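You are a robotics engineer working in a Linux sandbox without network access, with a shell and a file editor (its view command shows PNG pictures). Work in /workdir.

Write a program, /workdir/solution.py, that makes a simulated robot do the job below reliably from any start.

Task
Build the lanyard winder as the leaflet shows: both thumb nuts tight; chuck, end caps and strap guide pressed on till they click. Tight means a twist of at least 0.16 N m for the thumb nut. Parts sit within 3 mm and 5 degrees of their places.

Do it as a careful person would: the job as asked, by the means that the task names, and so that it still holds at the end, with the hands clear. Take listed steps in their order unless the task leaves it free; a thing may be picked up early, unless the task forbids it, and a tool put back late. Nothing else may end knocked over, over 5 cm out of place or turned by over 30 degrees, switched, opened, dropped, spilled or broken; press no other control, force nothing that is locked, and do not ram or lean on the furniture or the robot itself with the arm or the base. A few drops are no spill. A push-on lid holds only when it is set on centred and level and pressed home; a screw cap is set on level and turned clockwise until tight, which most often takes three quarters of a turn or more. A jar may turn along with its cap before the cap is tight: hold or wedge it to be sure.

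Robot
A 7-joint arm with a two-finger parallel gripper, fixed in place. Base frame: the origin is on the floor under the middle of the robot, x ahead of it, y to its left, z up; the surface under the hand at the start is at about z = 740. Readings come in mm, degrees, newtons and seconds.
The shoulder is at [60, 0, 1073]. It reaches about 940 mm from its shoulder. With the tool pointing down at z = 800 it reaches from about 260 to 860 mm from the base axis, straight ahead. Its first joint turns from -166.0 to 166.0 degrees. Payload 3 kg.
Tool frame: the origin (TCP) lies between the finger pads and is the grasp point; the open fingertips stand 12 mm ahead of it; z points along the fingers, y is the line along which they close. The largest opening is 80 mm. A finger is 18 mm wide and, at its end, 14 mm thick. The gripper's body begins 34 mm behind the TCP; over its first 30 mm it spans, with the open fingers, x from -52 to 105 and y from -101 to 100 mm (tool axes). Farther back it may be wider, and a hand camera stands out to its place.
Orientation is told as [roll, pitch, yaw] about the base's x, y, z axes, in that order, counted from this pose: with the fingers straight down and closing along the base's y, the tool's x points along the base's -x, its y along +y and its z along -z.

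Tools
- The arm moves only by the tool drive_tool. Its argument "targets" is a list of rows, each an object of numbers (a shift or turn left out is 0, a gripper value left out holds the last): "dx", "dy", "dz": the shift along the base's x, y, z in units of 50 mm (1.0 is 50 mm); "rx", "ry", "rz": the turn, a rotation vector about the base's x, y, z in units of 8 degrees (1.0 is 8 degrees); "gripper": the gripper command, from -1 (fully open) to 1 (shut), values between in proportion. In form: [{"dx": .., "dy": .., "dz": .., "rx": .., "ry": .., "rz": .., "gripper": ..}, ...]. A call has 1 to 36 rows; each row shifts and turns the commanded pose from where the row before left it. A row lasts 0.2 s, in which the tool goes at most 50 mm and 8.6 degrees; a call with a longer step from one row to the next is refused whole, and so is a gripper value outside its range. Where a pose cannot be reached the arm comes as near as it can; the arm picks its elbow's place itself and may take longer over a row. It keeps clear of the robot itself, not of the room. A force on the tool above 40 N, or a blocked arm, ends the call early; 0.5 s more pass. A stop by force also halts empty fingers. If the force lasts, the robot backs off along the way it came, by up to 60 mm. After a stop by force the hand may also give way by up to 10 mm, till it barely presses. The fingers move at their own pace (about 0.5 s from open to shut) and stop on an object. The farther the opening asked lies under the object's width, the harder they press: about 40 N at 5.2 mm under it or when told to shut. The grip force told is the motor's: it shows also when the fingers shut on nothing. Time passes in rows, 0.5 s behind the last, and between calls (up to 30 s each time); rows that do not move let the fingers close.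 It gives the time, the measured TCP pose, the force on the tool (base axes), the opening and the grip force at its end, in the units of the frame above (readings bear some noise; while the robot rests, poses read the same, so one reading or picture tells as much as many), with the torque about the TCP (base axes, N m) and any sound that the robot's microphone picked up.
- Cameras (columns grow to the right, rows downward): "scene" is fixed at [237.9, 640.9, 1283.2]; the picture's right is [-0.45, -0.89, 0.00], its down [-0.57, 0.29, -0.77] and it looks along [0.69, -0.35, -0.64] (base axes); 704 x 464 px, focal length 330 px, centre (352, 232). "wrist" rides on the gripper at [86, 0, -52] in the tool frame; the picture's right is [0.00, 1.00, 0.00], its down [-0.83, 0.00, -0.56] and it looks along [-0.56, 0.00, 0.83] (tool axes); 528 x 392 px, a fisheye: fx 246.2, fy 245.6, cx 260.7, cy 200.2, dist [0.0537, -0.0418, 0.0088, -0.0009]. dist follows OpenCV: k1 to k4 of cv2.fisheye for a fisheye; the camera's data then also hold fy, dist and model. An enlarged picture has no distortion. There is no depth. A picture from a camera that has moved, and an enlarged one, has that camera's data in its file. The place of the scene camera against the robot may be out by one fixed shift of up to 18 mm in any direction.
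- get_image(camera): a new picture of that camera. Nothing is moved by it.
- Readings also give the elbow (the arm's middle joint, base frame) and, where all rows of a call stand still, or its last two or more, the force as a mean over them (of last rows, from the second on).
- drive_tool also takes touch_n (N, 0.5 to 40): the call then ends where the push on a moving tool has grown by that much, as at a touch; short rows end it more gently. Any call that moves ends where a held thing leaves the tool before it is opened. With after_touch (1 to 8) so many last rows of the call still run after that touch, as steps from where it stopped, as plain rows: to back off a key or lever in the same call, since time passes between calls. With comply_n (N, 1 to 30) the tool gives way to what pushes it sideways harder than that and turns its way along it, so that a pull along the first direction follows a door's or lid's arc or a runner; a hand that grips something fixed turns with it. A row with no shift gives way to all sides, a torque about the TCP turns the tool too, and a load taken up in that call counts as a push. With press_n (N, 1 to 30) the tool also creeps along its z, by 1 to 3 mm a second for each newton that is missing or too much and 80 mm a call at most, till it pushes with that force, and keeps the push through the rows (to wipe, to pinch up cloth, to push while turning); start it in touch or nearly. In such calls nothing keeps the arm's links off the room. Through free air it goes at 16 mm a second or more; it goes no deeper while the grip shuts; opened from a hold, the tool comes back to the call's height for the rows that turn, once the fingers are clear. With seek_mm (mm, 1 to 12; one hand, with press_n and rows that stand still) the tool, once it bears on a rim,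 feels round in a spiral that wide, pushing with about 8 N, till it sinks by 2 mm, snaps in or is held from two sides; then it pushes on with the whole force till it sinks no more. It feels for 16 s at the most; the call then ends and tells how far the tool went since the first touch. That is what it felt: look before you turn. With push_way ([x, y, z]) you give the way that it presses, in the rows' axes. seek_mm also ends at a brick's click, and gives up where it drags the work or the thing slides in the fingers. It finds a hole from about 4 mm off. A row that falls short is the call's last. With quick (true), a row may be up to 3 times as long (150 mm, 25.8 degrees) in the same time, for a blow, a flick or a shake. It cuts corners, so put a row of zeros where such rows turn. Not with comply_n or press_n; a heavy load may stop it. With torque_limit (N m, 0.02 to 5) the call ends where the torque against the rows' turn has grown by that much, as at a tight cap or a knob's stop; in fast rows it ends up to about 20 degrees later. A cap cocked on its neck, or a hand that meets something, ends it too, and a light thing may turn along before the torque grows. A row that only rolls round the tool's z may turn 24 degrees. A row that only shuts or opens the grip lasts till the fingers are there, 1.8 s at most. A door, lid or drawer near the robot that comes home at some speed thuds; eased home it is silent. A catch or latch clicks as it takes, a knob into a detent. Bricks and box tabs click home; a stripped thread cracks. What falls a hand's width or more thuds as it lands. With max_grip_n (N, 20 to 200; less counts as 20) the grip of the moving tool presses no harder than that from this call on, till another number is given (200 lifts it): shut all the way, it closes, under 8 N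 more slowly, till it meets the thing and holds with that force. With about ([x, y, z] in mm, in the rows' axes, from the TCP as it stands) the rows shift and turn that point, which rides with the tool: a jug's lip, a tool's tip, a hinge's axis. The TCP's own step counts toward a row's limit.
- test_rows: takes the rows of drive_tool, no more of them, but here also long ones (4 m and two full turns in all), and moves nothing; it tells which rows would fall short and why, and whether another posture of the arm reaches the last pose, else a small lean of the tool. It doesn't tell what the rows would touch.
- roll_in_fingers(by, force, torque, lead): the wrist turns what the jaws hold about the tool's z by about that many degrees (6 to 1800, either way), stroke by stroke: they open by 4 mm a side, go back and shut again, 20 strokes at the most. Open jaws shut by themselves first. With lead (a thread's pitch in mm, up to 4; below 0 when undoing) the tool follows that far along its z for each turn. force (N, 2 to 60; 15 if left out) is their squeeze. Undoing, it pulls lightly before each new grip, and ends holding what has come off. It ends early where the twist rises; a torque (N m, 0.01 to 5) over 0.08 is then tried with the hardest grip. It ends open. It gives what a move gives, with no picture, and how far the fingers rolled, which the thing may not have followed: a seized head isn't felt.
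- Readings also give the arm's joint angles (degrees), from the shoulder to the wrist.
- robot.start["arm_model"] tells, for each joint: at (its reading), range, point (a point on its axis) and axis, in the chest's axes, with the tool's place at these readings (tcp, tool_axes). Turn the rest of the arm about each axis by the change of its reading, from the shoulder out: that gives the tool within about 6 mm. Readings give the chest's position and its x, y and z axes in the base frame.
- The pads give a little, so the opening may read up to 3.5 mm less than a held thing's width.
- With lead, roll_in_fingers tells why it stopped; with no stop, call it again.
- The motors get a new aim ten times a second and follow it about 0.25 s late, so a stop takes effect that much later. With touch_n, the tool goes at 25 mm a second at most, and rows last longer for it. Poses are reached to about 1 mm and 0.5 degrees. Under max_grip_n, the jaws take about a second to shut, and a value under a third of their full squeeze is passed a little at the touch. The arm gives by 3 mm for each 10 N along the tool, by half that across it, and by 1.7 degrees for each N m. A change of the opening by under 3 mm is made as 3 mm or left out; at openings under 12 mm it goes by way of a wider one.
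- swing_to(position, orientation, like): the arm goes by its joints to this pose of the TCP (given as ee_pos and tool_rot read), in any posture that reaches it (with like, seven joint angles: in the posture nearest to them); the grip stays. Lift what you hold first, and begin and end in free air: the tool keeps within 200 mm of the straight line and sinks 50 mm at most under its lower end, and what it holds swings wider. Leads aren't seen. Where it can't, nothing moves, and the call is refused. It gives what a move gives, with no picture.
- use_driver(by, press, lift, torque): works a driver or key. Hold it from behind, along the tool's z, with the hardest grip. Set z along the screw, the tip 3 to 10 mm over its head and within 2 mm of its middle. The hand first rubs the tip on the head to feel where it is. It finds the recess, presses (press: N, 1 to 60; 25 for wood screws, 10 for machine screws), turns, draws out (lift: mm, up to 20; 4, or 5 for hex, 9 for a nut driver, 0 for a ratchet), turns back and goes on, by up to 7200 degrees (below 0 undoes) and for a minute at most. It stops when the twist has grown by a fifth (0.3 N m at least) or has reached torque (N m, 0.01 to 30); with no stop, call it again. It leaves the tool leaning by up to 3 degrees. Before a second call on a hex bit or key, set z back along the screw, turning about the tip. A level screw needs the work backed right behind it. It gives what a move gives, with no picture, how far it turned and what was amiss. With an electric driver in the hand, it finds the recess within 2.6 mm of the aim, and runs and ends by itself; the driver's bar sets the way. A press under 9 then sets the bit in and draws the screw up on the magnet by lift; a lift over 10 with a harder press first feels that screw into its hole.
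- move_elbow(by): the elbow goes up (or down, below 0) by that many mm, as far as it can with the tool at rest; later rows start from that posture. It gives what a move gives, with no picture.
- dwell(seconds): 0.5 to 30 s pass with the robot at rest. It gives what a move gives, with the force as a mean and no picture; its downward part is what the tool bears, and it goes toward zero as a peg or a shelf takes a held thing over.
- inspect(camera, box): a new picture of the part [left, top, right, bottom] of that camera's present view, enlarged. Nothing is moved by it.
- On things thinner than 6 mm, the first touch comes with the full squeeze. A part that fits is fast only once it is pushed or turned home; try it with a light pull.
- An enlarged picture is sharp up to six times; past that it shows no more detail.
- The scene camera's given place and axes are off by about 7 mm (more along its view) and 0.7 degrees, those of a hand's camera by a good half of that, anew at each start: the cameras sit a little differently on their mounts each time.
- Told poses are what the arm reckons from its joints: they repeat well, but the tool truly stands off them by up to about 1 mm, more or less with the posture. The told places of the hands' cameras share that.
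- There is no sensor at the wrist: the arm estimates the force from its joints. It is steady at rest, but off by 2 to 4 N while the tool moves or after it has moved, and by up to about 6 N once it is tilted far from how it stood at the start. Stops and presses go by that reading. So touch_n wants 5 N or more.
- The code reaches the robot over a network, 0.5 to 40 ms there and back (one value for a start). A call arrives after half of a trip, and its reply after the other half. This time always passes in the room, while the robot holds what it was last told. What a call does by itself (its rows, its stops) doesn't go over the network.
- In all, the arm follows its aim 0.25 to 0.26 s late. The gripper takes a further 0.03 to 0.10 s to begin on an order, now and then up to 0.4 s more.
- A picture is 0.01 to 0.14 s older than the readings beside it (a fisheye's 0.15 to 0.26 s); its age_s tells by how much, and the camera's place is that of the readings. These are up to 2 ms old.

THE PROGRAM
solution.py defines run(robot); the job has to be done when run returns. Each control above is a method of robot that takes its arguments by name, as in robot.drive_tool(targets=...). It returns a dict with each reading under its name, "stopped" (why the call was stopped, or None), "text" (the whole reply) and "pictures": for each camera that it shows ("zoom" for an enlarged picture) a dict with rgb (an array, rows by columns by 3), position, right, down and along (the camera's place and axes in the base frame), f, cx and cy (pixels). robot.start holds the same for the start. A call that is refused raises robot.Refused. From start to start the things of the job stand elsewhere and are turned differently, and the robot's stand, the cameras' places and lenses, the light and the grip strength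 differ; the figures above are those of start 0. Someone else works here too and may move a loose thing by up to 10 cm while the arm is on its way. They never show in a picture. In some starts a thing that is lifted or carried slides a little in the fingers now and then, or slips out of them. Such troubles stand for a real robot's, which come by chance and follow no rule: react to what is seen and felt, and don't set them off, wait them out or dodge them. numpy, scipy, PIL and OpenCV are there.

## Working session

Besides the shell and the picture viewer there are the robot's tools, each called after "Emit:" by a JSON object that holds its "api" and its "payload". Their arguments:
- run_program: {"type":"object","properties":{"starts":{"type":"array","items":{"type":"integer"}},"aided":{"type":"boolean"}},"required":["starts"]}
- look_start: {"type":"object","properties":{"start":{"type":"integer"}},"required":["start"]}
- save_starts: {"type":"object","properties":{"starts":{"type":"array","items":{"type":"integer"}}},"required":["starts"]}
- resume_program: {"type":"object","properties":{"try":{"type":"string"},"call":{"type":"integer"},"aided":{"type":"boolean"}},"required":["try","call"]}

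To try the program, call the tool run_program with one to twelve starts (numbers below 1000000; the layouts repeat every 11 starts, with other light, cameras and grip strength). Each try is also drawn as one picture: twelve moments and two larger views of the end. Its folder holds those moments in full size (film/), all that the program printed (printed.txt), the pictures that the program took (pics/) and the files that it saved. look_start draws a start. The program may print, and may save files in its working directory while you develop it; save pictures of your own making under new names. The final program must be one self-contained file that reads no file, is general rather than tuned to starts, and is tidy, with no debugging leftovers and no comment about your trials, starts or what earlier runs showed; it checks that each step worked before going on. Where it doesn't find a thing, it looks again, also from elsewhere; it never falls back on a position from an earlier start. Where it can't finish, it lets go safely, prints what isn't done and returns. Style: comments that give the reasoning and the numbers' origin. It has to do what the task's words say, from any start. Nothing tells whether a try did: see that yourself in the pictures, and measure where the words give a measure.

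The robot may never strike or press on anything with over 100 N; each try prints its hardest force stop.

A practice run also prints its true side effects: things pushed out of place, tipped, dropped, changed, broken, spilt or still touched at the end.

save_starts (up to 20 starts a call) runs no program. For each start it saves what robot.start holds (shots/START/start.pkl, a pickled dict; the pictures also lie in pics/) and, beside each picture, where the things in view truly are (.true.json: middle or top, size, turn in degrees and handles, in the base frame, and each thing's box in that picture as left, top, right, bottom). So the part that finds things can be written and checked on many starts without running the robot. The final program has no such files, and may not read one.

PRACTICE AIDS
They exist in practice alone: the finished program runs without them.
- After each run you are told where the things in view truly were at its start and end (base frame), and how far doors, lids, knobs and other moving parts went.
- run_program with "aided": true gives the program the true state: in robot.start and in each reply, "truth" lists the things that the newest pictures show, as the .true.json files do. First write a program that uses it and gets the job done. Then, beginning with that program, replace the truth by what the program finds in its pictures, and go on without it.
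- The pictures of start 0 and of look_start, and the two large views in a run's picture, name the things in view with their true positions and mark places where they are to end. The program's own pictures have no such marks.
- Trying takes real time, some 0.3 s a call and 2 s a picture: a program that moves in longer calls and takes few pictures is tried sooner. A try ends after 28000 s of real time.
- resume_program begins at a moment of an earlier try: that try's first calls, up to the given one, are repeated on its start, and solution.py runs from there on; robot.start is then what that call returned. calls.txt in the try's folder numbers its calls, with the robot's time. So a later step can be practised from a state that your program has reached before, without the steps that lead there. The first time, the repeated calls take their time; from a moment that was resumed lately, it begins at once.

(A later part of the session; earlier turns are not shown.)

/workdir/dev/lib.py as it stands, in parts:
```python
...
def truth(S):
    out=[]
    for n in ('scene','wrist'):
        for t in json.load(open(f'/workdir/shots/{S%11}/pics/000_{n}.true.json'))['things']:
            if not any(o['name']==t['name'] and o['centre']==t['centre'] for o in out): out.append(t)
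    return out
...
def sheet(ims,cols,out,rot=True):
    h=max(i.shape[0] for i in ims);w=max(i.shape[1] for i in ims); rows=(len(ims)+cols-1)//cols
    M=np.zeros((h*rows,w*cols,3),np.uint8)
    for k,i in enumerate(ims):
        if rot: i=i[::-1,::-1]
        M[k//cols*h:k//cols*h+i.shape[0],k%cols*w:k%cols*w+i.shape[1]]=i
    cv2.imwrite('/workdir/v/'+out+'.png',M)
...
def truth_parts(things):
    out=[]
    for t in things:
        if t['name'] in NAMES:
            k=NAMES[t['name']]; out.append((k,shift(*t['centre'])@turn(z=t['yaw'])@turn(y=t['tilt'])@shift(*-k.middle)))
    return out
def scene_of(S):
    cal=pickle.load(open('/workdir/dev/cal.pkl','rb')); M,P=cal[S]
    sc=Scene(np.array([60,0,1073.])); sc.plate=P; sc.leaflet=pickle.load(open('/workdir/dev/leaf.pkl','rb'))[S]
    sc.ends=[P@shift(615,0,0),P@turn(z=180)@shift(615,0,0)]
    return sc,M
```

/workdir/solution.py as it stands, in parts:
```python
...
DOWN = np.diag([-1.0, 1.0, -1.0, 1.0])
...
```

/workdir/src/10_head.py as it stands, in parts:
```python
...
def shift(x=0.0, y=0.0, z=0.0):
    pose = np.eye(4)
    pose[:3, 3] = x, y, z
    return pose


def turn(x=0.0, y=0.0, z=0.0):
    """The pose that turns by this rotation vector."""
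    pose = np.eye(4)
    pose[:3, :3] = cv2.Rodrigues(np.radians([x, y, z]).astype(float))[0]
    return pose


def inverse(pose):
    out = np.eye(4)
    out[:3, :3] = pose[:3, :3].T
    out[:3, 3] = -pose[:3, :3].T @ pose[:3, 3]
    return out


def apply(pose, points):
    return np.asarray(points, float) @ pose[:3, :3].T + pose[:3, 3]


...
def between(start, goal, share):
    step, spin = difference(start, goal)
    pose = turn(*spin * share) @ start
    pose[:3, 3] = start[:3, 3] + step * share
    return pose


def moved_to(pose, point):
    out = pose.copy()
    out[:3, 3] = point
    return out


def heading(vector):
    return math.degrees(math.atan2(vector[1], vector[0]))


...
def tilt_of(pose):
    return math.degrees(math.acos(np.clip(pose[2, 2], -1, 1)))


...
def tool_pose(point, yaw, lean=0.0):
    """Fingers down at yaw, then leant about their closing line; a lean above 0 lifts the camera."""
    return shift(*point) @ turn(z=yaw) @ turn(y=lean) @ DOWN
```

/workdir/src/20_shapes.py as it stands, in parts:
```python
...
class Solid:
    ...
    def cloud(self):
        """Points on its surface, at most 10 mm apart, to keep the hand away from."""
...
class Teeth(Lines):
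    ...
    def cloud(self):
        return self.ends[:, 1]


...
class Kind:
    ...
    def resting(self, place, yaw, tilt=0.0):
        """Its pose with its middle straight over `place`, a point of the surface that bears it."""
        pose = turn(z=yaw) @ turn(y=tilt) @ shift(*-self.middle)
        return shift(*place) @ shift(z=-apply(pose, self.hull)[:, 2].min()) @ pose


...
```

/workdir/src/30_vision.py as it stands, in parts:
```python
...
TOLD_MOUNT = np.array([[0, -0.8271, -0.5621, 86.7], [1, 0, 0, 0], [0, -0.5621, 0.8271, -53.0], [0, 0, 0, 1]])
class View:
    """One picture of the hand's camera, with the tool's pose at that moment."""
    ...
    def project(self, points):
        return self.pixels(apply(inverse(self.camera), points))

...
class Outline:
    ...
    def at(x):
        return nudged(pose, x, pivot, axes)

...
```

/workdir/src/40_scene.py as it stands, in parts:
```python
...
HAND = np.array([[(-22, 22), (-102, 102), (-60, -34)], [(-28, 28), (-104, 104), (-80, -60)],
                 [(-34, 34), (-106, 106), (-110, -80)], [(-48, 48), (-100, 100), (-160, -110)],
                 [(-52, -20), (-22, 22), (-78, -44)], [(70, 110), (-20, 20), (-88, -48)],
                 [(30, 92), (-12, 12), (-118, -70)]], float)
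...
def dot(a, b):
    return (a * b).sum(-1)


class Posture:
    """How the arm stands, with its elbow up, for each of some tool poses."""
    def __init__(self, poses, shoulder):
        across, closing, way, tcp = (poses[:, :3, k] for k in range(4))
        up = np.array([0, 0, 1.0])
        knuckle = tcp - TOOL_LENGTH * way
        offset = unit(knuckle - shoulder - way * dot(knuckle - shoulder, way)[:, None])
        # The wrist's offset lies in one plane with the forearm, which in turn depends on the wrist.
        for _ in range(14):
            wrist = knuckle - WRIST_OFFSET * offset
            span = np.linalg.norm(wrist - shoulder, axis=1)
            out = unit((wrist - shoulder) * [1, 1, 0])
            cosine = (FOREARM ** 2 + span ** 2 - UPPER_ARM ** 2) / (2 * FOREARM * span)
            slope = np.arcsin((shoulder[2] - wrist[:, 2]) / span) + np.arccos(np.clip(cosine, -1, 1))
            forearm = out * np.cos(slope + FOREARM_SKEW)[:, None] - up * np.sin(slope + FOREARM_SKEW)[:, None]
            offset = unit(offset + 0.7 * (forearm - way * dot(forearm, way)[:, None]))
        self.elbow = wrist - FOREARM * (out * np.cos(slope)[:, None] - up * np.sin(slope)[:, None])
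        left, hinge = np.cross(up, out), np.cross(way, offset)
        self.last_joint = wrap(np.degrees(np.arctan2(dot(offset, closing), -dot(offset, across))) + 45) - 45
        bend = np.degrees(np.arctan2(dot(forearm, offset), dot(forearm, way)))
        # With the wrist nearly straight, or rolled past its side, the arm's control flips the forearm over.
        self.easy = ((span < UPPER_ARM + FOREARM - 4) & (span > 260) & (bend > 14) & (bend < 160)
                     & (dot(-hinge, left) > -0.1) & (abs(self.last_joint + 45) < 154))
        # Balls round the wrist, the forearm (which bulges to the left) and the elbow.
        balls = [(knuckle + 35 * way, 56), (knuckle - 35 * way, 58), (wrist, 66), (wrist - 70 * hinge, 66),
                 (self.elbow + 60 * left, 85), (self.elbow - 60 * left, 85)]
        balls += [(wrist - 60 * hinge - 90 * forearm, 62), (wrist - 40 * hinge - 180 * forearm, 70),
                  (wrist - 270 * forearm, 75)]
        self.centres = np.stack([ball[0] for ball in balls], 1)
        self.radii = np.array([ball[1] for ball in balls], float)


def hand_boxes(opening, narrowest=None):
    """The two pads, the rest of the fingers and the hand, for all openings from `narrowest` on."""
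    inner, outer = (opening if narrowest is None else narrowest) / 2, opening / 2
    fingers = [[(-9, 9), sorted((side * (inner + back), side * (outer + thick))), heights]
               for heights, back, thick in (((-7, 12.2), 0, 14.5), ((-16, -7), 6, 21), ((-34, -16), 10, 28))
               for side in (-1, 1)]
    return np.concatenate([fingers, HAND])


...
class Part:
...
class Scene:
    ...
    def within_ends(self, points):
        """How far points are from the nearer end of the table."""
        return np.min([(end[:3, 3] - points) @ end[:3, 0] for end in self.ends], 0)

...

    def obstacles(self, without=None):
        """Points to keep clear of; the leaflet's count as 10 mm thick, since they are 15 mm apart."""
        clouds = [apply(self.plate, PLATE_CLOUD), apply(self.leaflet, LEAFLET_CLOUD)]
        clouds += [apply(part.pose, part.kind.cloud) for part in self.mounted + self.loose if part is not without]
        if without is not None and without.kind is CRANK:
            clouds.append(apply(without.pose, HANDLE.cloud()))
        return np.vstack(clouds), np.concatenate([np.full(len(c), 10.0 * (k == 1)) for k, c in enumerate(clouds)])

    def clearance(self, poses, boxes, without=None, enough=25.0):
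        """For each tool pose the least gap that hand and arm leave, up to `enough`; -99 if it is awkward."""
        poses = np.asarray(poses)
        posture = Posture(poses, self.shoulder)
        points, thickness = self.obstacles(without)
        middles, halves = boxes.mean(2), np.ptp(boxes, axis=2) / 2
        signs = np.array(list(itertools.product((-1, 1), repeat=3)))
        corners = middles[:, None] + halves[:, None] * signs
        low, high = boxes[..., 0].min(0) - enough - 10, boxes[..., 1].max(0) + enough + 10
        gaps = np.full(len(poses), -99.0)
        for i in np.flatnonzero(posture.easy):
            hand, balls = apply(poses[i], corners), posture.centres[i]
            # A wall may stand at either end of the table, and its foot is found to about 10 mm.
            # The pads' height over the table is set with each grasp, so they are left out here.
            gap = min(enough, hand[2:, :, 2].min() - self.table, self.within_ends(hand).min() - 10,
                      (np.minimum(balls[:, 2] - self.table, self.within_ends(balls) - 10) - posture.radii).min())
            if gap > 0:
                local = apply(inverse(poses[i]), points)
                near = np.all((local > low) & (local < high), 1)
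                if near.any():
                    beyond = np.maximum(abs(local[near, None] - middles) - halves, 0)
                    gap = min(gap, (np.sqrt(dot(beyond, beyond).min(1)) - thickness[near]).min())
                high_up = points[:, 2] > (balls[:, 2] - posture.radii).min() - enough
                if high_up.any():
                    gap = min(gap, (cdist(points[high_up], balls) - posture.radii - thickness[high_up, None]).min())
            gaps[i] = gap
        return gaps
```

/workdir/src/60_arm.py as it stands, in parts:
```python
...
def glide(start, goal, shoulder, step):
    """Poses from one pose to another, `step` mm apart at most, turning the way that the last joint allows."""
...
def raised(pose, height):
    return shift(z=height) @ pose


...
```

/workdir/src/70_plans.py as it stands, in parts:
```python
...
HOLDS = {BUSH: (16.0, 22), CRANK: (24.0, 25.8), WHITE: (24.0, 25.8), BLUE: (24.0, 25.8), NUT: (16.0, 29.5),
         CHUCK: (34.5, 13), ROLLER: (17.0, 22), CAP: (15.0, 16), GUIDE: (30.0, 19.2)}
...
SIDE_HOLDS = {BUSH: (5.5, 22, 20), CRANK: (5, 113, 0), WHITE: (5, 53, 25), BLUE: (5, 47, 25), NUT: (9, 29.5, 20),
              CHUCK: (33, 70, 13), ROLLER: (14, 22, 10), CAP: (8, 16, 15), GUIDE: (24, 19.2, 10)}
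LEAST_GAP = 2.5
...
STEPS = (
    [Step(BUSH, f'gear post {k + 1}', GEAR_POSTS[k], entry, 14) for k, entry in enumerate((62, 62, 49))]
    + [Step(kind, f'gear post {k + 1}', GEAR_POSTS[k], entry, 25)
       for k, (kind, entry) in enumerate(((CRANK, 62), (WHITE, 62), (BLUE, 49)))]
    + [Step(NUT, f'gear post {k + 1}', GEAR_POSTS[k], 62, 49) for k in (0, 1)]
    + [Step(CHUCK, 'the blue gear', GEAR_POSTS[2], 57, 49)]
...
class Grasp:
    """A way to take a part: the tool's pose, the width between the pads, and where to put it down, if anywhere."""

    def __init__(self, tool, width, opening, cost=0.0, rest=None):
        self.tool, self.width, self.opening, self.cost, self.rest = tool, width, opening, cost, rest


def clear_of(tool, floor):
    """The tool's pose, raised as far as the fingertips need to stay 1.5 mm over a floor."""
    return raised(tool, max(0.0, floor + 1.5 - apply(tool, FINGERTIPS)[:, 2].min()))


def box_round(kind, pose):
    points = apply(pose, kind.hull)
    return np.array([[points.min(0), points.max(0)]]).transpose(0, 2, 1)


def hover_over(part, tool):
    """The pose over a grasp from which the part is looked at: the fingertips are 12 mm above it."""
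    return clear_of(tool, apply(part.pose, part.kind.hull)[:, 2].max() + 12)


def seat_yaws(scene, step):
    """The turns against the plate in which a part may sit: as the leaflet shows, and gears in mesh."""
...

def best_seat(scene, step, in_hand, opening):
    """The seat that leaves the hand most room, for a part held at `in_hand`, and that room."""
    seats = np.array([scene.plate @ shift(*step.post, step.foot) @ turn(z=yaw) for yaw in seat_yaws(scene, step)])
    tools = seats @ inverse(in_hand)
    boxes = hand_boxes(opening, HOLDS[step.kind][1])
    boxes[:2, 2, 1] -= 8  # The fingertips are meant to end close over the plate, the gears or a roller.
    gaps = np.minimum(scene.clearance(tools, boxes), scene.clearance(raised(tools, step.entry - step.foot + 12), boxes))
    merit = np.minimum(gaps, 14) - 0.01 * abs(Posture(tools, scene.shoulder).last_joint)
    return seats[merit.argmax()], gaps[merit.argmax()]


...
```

```bash
cd /workdir && python3 - <<'E'
s=open('src/40_scene.py').read()
s=s.replace('''        # With the wrist nearly straight''','''        roll = np.degrees(np.arccos(np.clip(dot(-hinge, left), -1, 1)))
        # With the wrist nearly straight''')
s=s.replace("& (dot(-hinge, left) > -0.1) & (abs(self.last_joint + 45) < 154))","""& (roll < 95) & (abs(self.last_joint + 45) < 154))
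        self.strain = (abs(self.last_joint + 20) / 40 + roll / 30 + np.maximum(45 - bend, 0) / 5
                       + np.maximum(span - 680, 0) / 7)""")
old=s[s.index("    def obstacles(self"):s.index("        middles, halves =")]
s=s.replace(old,'''    def obstacles(self, without=None):
        """Points to keep clear of, and their thickness, leaving out the part or post that is aimed at."""
        clouds = [apply(self.plate, PLATE_CLOUD)]
        clouds += [apply(part.pose, part.kind.cloud) for part in self.mounted + self.loose if part is not without]
        points = np.vstack(clouds)
        if isinstance(without, tuple):
            points = points[np.linalg.norm(apply(inverse(self.plate), points)[:, :2] - without, axis=1) > 16]
        elif without is not None and without.kind is CRANK:
            points = np.vstack([points, apply(without.pose, HANDLE.cloud())])
        # The leaflet's points are 15 mm apart, so they count as 10 mm thick.
        return (np.vstack([points, apply(self.leaflet, LEAFLET_CLOUD)]),
                np.r_[np.zeros(len(points)), np.full(len(LEAFLET_CLOUD), 10.0)])

    def clearance(self, poses, boxes, without=None, enough=25.0):
        """For each tool pose the least gap that hand and arm leave, up to `enough`; -99 if it is awkward."""
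        poses = np.asarray(poses)
        posture = Posture(poses, self.shoulder)
        points, thickness = self.obstacles(without)
''')
open('src/40_scene.py','w').write(s)

s=open('src/70_plans.py').read()
s=s[:s.index('def best_seat(')]+'''def cramp(gap):
    """What a narrow gap counts against a plan; 14 mm are plenty."""
    return 2 * (14 - np.minimum(gap, 14))


def best_seat(scene, step, in_hand, opening):
    """The seat that suits hand and arm best for a part held at `in_hand`, and its cost; None if there is none."""
    seats = np.array([scene.plate @ shift(*step.post, step.foot) @ turn(z=yaw) for yaw in seat_yaws(scene, step)])
    tools = seats @ inverse(in_hand)
    boxes = hand_boxes(opening, HOLDS[step.kind][1])
    boxes[:2, 2, 1] -= 8  # The fingertips are meant to end close over the plate, the gears or a roller.
    gaps = np.minimum(*(scene.clearance(raised(tools, rise), boxes, step.post)
                        for rise in (0, step.entry - step.foot + 12)))
    costs = np.where(gaps < LEAST_GAP, np.inf, cramp(gaps) + Posture(tools, scene.shoulder).strain)
    return (seats[costs.argmin()] if costs.min() < np.inf else None), costs.min()


def roomy(scene, part, grasps):
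    """Those of a part's grasps that leave room all the way down; the easiest come first."""
    for share in (0, 0.5, 1):
        if not grasps:
            return []
        tools = np.array([between(grasp.tool, hover_over(part, grasp.tool), share) for grasp in grasps])
        gaps = scene.clearance(tools, hand_boxes(grasps[0].opening, grasps[0].width), part)
        for grasp, gap, strain in zip(grasps, gaps, Posture(tools, scene.shoulder).strain):
            grasp.cost = max(grasp.cost, cramp(gap) + strain + 0.3 * (180 - tilt_of(grasp.tool)))
        grasps = [grasp for grasp, gap in zip(grasps, gaps) if gap >= LEAST_GAP]
    return sorted(grasps, key=lambda grasp: grasp.cost)


def grasps_of(part, leans):
    """The ways to close on a part with the pads upright, the hand leaning by one of these angles."""
    kind, grasps = part.kind, []
    floor = apply(part.pose, kind.hull)[:, 2].min()
    if part.upright:
        height, width = HOLDS[kind]
        floor += 10 * bool(kind.teeth)
        period = 10 if kind.teeth or not kind.period else kind.period
        yaws = np.arange(0, 360, period) + heading(part.pose[:, 0]) + 90 * (kind is CHUCK)
    else:
        height, width, _ = SIDE_HOLDS[kind]
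        on_head = tilt_of(part.pose) > 160
        period = (15 if kind.teeth or not kind.period else kind.period) if on_head else 180
        yaws = np.arange(0, 360, period) + heading(part.pose[:, 0 if on_head else 2])
    for yaw, lean in itertools.product(yaws, leans if width < 75 else ()):
        # On an upright part the middle of the fingertips stays at the same height for any lean.
        sink = 12.2 * (1 - math.cos(math.radians(lean))) * part.upright
        tool = tool_pose(apply(part.pose, (0, 0, height - sink)), yaw, lean)
        grasps.append(Grasp(clear_of(tool, floor), width, min(width + 14 + 5 * (kind is ROLLER), 80)))
    return grasps


def plan_to_fit(scene, part, step):
    """A grasp from straight above with which the part can go on to its post, or None."""
    best = None
    for grasp in roomy(scene, part, grasps_of(part, [0])) if part.upright else []:
        if best and (grasp.cost + 4 >= best.cost or not part.kind.period):
            break
        grasp.cost += best_seat(scene, step, inverse(grasp.tool) @ part.pose, grasp.opening - 6)[1]
        if grasp.cost < (best.cost if best else np.inf):
            best = grasp
    return best


def free_places(scene, part):
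    """Places on the table with room for the hand all round, within easy reach; the best come first."""
    places = apply(scene.plate, [(x, y, 0) for x in range(-480, 481, 30) for y in range(-320, 61, 30)])
    points = scene.obstacles(part)[0]
    tall = points[:, 2] > scene.table + 52
    room = np.minimum(cdist(places[:, :2], points[~tall, :2]).min(1), cdist(places[:, :2], points[tall, :2]).min(1) - 60)
    room = np.minimum(room, scene.within_ends(places) - 100) - part.kind.radius
    reach = np.linalg.norm((places - scene.shoulder)[:, :2], axis=1)
    cost = abs(reach - 560) / 4 - np.minimum(room, 110) + np.linalg.norm(places - part.middle, axis=1) / 25
    chosen = []
    for k in np.argsort(cost):
        if room[k] > 20 and len(chosen) < 5 and all(np.linalg.norm(places[k] - other) > 70 for other in chosen):
            chosen.append(places[k])
    return chosen


def swung(part, tool, angle):
    """The part's pose once it is turned about the jaws' closing line and set on a floor at the origin."""
    pose = turn(*tool[:3, 1] * angle) @ shift(*-part.middle) @ part.pose
    return raised(pose, -apply(pose, part.kind.hull)[:, 2].min())


def turn_overs(part):
    """Grasps with which the hand can bring a part upright, or from its head on to its side."""
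    kind, tilt, grasps = part.kind, tilt_of(part.pose), []
    most = SIDE_HOLDS[kind][2]
    for grasp in grasps_of(part, np.arange(-54, 55, 3)):
        if tilt > 160 and kind.lying:
            angles = [180 - kind.lying, kind.lying - 180]
        else:
            angles = [math.copysign(tilt, np.cross(part.pose[:3, 2], [0, 0, 1]) @ grasp.tool[:3, 1])]
        for angle, lack in itertools.product(angles, (0, most / 2, most)):
            drop = swung(part, grasp.tool, angle - math.copysign(lack, angle))
            release = clear_of(drop @ inverse(part.pose) @ grasp.tool, 0)
            if apply(release, box_corners(HAND))[..., 2].min() > LEAST_GAP:
                option = Grasp(part.pose @ inverse(drop) @ release, grasp.width, grasp.opening)
                option.drop, option.rest, option.lack = drop, swung(part, grasp.tool, angle), lack
                grasps.append(option)
                break
    return grasps


def plan_to_set_down(scene, part, grasps, goes_on):
    """The first of these grasps with which the part can be set down so that it `goes_on`, or None."""
    places = free_places(scene, part)
    for grasp, place in itertools.product(grasps[:8], places):
        frames = np.array([shift(*place) @ turn(z=yaw) for yaw in range(0, 360, 15)])
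        tools = frames @ grasp.drop @ inverse(part.pose) @ grasp.tool
        gaps = np.minimum(*(scene.clearance(raised(tools, rise), hand_boxes(grasp.opening, grasp.width), part)
                            for rise in (0, 60)))
        for k in np.argsort(Posture(tools, scene.shoulder).strain + cramp(gaps))[:12]:
            if gaps[k] >= LEAST_GAP and goes_on(frames[k] @ grasp.rest):
                grasp.drop, grasp.rest = frames[k] @ grasp.drop, frames[k] @ grasp.rest
                return grasp
    return None


def plan(scene, part, step, depth=2):
    """The next grasp of a part on its way to its post: to fit it, to turn it over, or to bring it nearer."""
    def goes_on(pose):
        before, part.pose = part.pose, pose
        try:
            return plan(scene, part, step, 0 if part.upright else 1) is not None
        finally:
            part.pose = before

    grasp = plan_to_fit(scene, part, step)
    if grasp is None and depth > 0 and not part.upright:
        options = sorted(roomy(scene, part, turn_overs(part)), key=lambda option: option.cost + 0.5 * option.lack)
        grasp = plan_to_set_down(scene, part, options, goes_on)
    if grasp is None and depth > 1:
        options = roomy(scene, part, grasps_of(part, np.arange(-45, 46, 5)))
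        for option in options:
            option.drop = option.rest = swung(part, option.tool, 0)
        grasp = plan_to_set_down(scene, part, options, goes_on)
    return grasp


def route(scene, start, goal, boxes):
    """Legs from one pose to another as (end, row length in mm), as low and direct as leaves room; or None."""
    hub = apply(scene.plate, (0, -120, 0))
    ends = np.minimum(scene.clearance([start, goal], boxes), 15)
    ends[ends == -99] = 0
    level = max(start[2, 3], goal[2, 3], scene.table + 95)
    for rise, pulls in sorted(itertools.product((0, 35, 70, 130, 220), itertools.product((0, 0.15, 0.4), repeat=2)),
                              key=lambda way: way[0] + 250 * sum(way[1])):
        over = [moved_to(pose, (*pose[:2, 3], min(level + rise, max(level, scene.table + 380)))) for pose in (start, goal)]
        inner = [moved_to(pose, pose[:3, 3] + pull * (hub - pose[:3, 3]) * [1, 1, 0]) for pose, pull in zip(over, pulls)]
        legs, last = [], start
        for pose in (over[0], *inner, over[1], goal):
            if np.allclose(pose, last, atol=0.02):
                continue
            poses = np.array(glide(last, pose, scene.shoulder, 16))
            gaps = scene.clearance(poses, boxes)
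            # 15 mm are asked for, except near an end that has less; an awkward start may be left.
            away = np.array([np.linalg.norm(poses[:, :3, 3] - end[:3, 3], axis=1) for end in (start, goal)])
            wanted = np.minimum(15, (ends[:, None] - 1 + 0.04 * away).min(0))
            if np.any((gaps < wanted) & ((gaps > -99) | (away[0] > 60))):
                break
            legs.append((pose, float(np.clip(4 + 2 * gaps.min(), 12, 45))))
            last = pose
        else:
            return legs
    return None


def viewpoints(scene, point, distance, boxes, variant=0):
    """Poses with room to spare from which the camera sees a point past the leaflet; `variant` varies the side."""
    bearing = heading(point - scene.shoulder) + (0, 40, -40)[variant % 3]
    leaflet = apply(scene.leaflet, LEAFLET_CLOUD)
    for farther, lean, yaw in itertools.product((1, 1.3, 1.6), (10, -8, -25), (0, 30, -30, 60, -60)):
        pose = tool_pose((0, 0, 0), bearing + yaw, lean)
        camera = pose @ TOLD_MOUNT
        eye = point - farther * distance * camera[:3, 2]
        pose = moved_to(pose, eye - camera[:3, 3])
        if scene.clearance([pose], boxes)[0] > 20 and cdist(np.linspace(point, eye, 20)[2:], leaflet).min() > 22:
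            yield pose


'''
s=s.replace('''    """A way to take a part: the tool's pose, the width between the pads, and where to put it down, if anywhere."""

    def __init__(self, tool, width, opening, cost=0.0, rest=None):
        self.tool, self.width, self.opening, self.cost, self.rest = tool, width, opening, cost, rest
''','''    """A way to take a part: the tool's pose, the part's width there and the opening to come in with.

    If the part is only to be set down elsewhere, `drop` is its pose as it is let go and `rest` its pose
    after that, `lack` degrees further on.
    """

    def __init__(self, tool, width, opening):
        self.tool, self.width, self.opening = tool, width, opening
        self.drop = self.rest = None
        self.cost = self.lack = 0.0
''')
open('src/70_plans.py','w').write(s)
s=open('src/40_scene.py').read()
s=s.replace('''        signs = np.array(list(itertools.product((-1, 1), repeat=3)))
        corners = middles[:, None] + halves[:, None] * signs
''','''        corners = box_corners(boxes)
''')
s=s.replace('''def hand_boxes(''','''def box_corners(boxes):
    return np.array([list(itertools.product(*box)) for box in boxes])


def hand_boxes(''')
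open('src/40_scene.py','w').write(s)
E
cat > dev/t7.py <<'E'
exec(open('dev/lib.py').read())
for S in map(int,sys.argv[1:]):
    sc,M=scene_of(S); sc.loose=[Part(k,k.resting((*apply(T,k.middle)[:2],sc.table),heading(T[:,0]) if tilt_of(T)<5 else heading(T[:,2]),tilt_of(T))) for k,T in truth_parts(truth(S))]
    if sum(p.kind is CAP for p in sc.loose)<3: sc.loose.append(Part(CAP,CAP.resting((833,-191,sc.table),0)))
    line='%d: '%S; here=tool_pose((420,0,1100),0)
    def go(goal,boxes,tag):
        global here,line
        r=route(sc,here,goal,boxes)
        if r is None: line+='<NOROUTE %s>'%tag
        here=goal
    T0=time.time()
    for step in STEPS:
        ps=[p for p in sc.loose if p.kind is step.kind]
        if not ps: line+='none %s; '%step.name; continue
        part=ps[0]; txt=''
        for n in range(4):
            vp=next(viewpoints(sc,part.middle,300,hand_boxes(80,0)),None)
            if vp is None: line+='<NOVIEW>'
            else: go(vp,hand_boxes(40),'view')
            t=time.time(); g=plan(sc,part,step)
            if g is None: txt+=' FAIL r=%.0f'%np.linalg.norm((part.middle-sc.shoulder)[:2]); break
            go(hover_over(part,g.tool),hand_boxes(g.opening),'hover '+step.name)
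            ih=inverse(g.tool)@part.pose; hb=np.concatenate([hand_boxes(g.width),box_round(part.kind,ih)])
            sc.loose.remove(part); here=raised(g.tool,45)
            if g.drop is None:
                if g.cost>35: txt+=' cost%.0f'%g.cost
                seat,c=best_seat(sc,step,ih,g.opening-6); go(raised(seat,step.entry-step.foot+10)@inverse(ih),hb,'seat '+step.name); sc.mounted.append(Part(step.kind,seat)); break
            go(raised(g.drop,30)@inverse(ih),hb,'drop '+step.name); sc.loose.append(part)
            txt+=' [r%.0f lean%.0f>%.0f lack%.0f c%.0f %.1fs]'%(np.linalg.norm((part.middle-sc.shoulder)[:2]),180-tilt_of(g.tool),180-tilt_of(g.drop@inverse(ih)),g.lack,g.cost,time.time()-t); part.pose=g.rest
        if 'FAIL' in txt: sc.loose.remove(part); sc.mounted.append(Part(step.kind,sc.plate@shift(*step.post,step.foot)))
        if txt: line+=step.kind.name+txt+'; '
    print(line,'%.0fs'%(time.time()-T0))
E
(python3 dev/t7.py 11 12 13 14 15 > /tmp/a.txt 2>&1 &  python3 dev/t7.py 16 17 18 19 20 21 >/tmp/b.txt 2>&1; wait); cat /tmp/a.txt /tmp/b.txt
```

```text
11: brass bush [r453 lean5>5 lack0 c7 0.5s]; thumb nut [r365 lean10>10 lack0 c9 0.5s]; thumb nut [r397 lean10>10 lack0 c8 0.5s]; <NOROUTE hover chuck on the blue gear><NOROUTE drop chuck on the blue gear>chuck [r839 lean25>25 lack0 c28 1.6s] [r630 lean27>68 lack13 c29 0.1s]; end cap [r381 lean10>10 lack0 c9 0.5s]; end cap [r470 lean15>15 lack0 c17 0.5s]; strap guide [r792 lean21>59 lack10 c12 0.1s];  7s
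12: brass bush [r431 lean5>5 lack0 c8 0.5s]; crank wheel [r846 lean20>20 lack0 c12 0.2s]; thumb nut [r416 lean5>5 lack0 c8 0.5s]; chuck [r375 lean10>10 lack0 c11 0.3s] [r559 lean27>68 lack13 c29 0.1s]; roller [r413 lean5>5 lack0 c8 0.5s]; end cap [r466 lean5>5 lack0 c7 0.5s]; strap guide [r706 lean21>59 lack10 c10 0.1s];  5s
13: brass bush [r858 lean25>25 lack0 c17 0.3s]; crank wheel [r809 lean10>10 lack0 c6 0.3s]; thumb nut [r479 lean5>5 lack0 c7 0.6s]; chuck [r707 lean0>0 lack0 c1 0.2s] [r558 lean27>68 lack13 c23 0.1s]; roller [r419 lean5>5 lack0 c8 0.5s]; strap guide [r774 lean21>59 lack10 c12 0.1s];  4s
14: brass bush [r458 lean5>5 lack0 c7 0.6s]; crank wheel FAIL r=891; thumb nut [r478 lean5>5 lack0 c7 0.5s]; chuck FAIL r=845; roller [r453 lean5>5 lack0 c7 0.5s]; end cap [r804 lean10>10 lack0 c5 0.3s]; strap guide [r735 lean5>5 lack0 c4 0.2s] [r560 lean21>59 lack10 c11 0.1s];  5s
15: brass bush [r457 lean5>5 lack0 c7 0.5s]; brass bush [r381 lean10>10 lack0 c9 0.5s]; crank wheel FAIL r=870; thumb nut [r441 lean5>5 lack0 c7 0.5s]; chuck [r505 lean0>0 lack0 c6 0.2s] [r492 lean27>68 lack13 c28 0.1s]; end cap [r702 lean10>10 lack0 c14 0.6s]; strap guide [r735 lean0>0 lack0 c1 0.2s] [r558 lean21>59 lack10 c11 0.1s];  5s
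16: <NOROUTE view>brass bush [r797 lean5>5 lack0 c5 0.5s]; crank wheel [r878 lean45>45 lack0 c43 0.2s]; blue gear [r835 lean15>15 lack0 c9 0.7s]; <NOROUTE hover chuck on the blue gear>chuck [r408 lean27>68 lack13 c35 0.8s]; roller [r466 lean5>5 lack0 c7 0.5s]; strap guide [r696 lean45>35 lack10 c26 0.1s];  6s
17: brass bush [r445 lean5>5 lack0 c7 0.6s]; brass bush [r429 lean5>5 lack0 c8 0.5s]; thumb nut [r440 lean5>5 lack0 c7 0.5s]; <NOROUTE drop chuck on the blue gear><NOROUTE view>chuck [r662 lean0>0 lack0 c4 0.5s] [r559 lean30>65 lack13 c41 0.8s]; end cap FAIL r=796; strap guide [r678 lean0>0 lack0 c4 0.2s] [r569 lean21>59 lack10 c11 0.1s];  6s
18: crank wheel [r801 lean5>5 lack0 c7 0.3s]; thumb nut [r442 lean5>5 lack0 c7 0.4s]; chuck [r653 lean27>68 lack13 c22 0.2s]; roller [r702 lean5>5 lack0 c11 0.7s]; end cap FAIL r=698; strap guide [r684 lean25>25 lack0 c9 0.3s] [r560 lean24>56 lack10 c18 0.1s];  5s
19: crank wheel FAIL r=869; white gear [r829 lean15>15 lack0 c9 0.3s]; thumb nut [r463 lean5>5 lack0 c7 0.5s]; thumb nut [r445 lean5>5 lack0 c7 0.5s]; chuck [r756 lean27>68 lack13 c32 0.3s]; roller [r756 lean10>10 lack0 c12 0.6s]; strap guide [r567 lean45>35 lack10 c24 0.1s];  5s
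20: brass bush [r449 lean5>5 lack0 c7 0.6s]; brass bush [r833 lean15>15 lack0 c9 0.3s]; white gear [r869 lean40>40 lack0 c23 0.3s]; chuck [r684 lean10>10 lack0 c8 1.1s] [r567 lean30>65 lack13 c36 0.1s]; roller [r841 lean20>20 lack0 c12 0.3s]; end cap [r448 lean5>5 lack0 c7 0.6s]; end cap [r480 lean5>5 lack0 c6 0.5s]; strap guide [r650 lean45>35 lack10 c22 0.1s];  6s
21: <NOROUTE view>crank wheel [r802 lean10>10 lack0 c5 0.3s]; white gear [r426 lean5>5 lack0 c7 0.6s]; blue gear [r885 lean40>40 lack0 c27 0.6s]; thumb nut [r412 lean5>5 lack0 c8 0.5s]; thumb nut [r455 lean5>5 lack0 c7 0.5s]; chuck [r736 lean30>65 lack13 c39 0.4s]; end cap [r432 lean5>5 lack0 c8 0.5s]; end cap [r434 lean5>5 lack0 c7 0.5s]; end cap [r469 lean5>5 lack0 c7 0.5s]; strap guide [r633 lean21>59 lack10 c14 0.1s];  8s
```

```bash
cd /workdir && cat > dev/t8.py <<'E'
exec(open('dev/lib.py').read())
ims=[]
for n in ('hand0','hand56','hand-79','hand-34','handtilt'):
    d=pickle.load(open(f'runs/005_start6/{n}.pkl','rb')); r=d['r']; p=d['pic']
    T=shift(*r['ee_pos']); T[:3,:3]=Rotation.from_euler('xyz',r['tool_rot'],degrees=True).as_matrix()@DOWN[:3,:3]
    v=View(p,TOLD_MOUNT,80); v.camera=shift(*map(float,sys.argv[1:4]))@v.camera
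    im=cv2.resize(p['rgb'][...,::-1],None,fx=1.3,fy=1.3)
    for b in box_corners(hand_boxes(r['gripper_width'])):
        uv=(v.project(apply(T,b))*1.3).astype(int)
        for i in range(8):
            for k in (1,2,4):
                if not i&k: cv2.line(im,tuple(uv[i]),tuple(uv[i|k]),(0,255,0),1)
    ims.append(im)
sheet(ims[:4],2,'a',False)
E
python3 dev/t8.py 0 0 0
```

```text
(no output)
```

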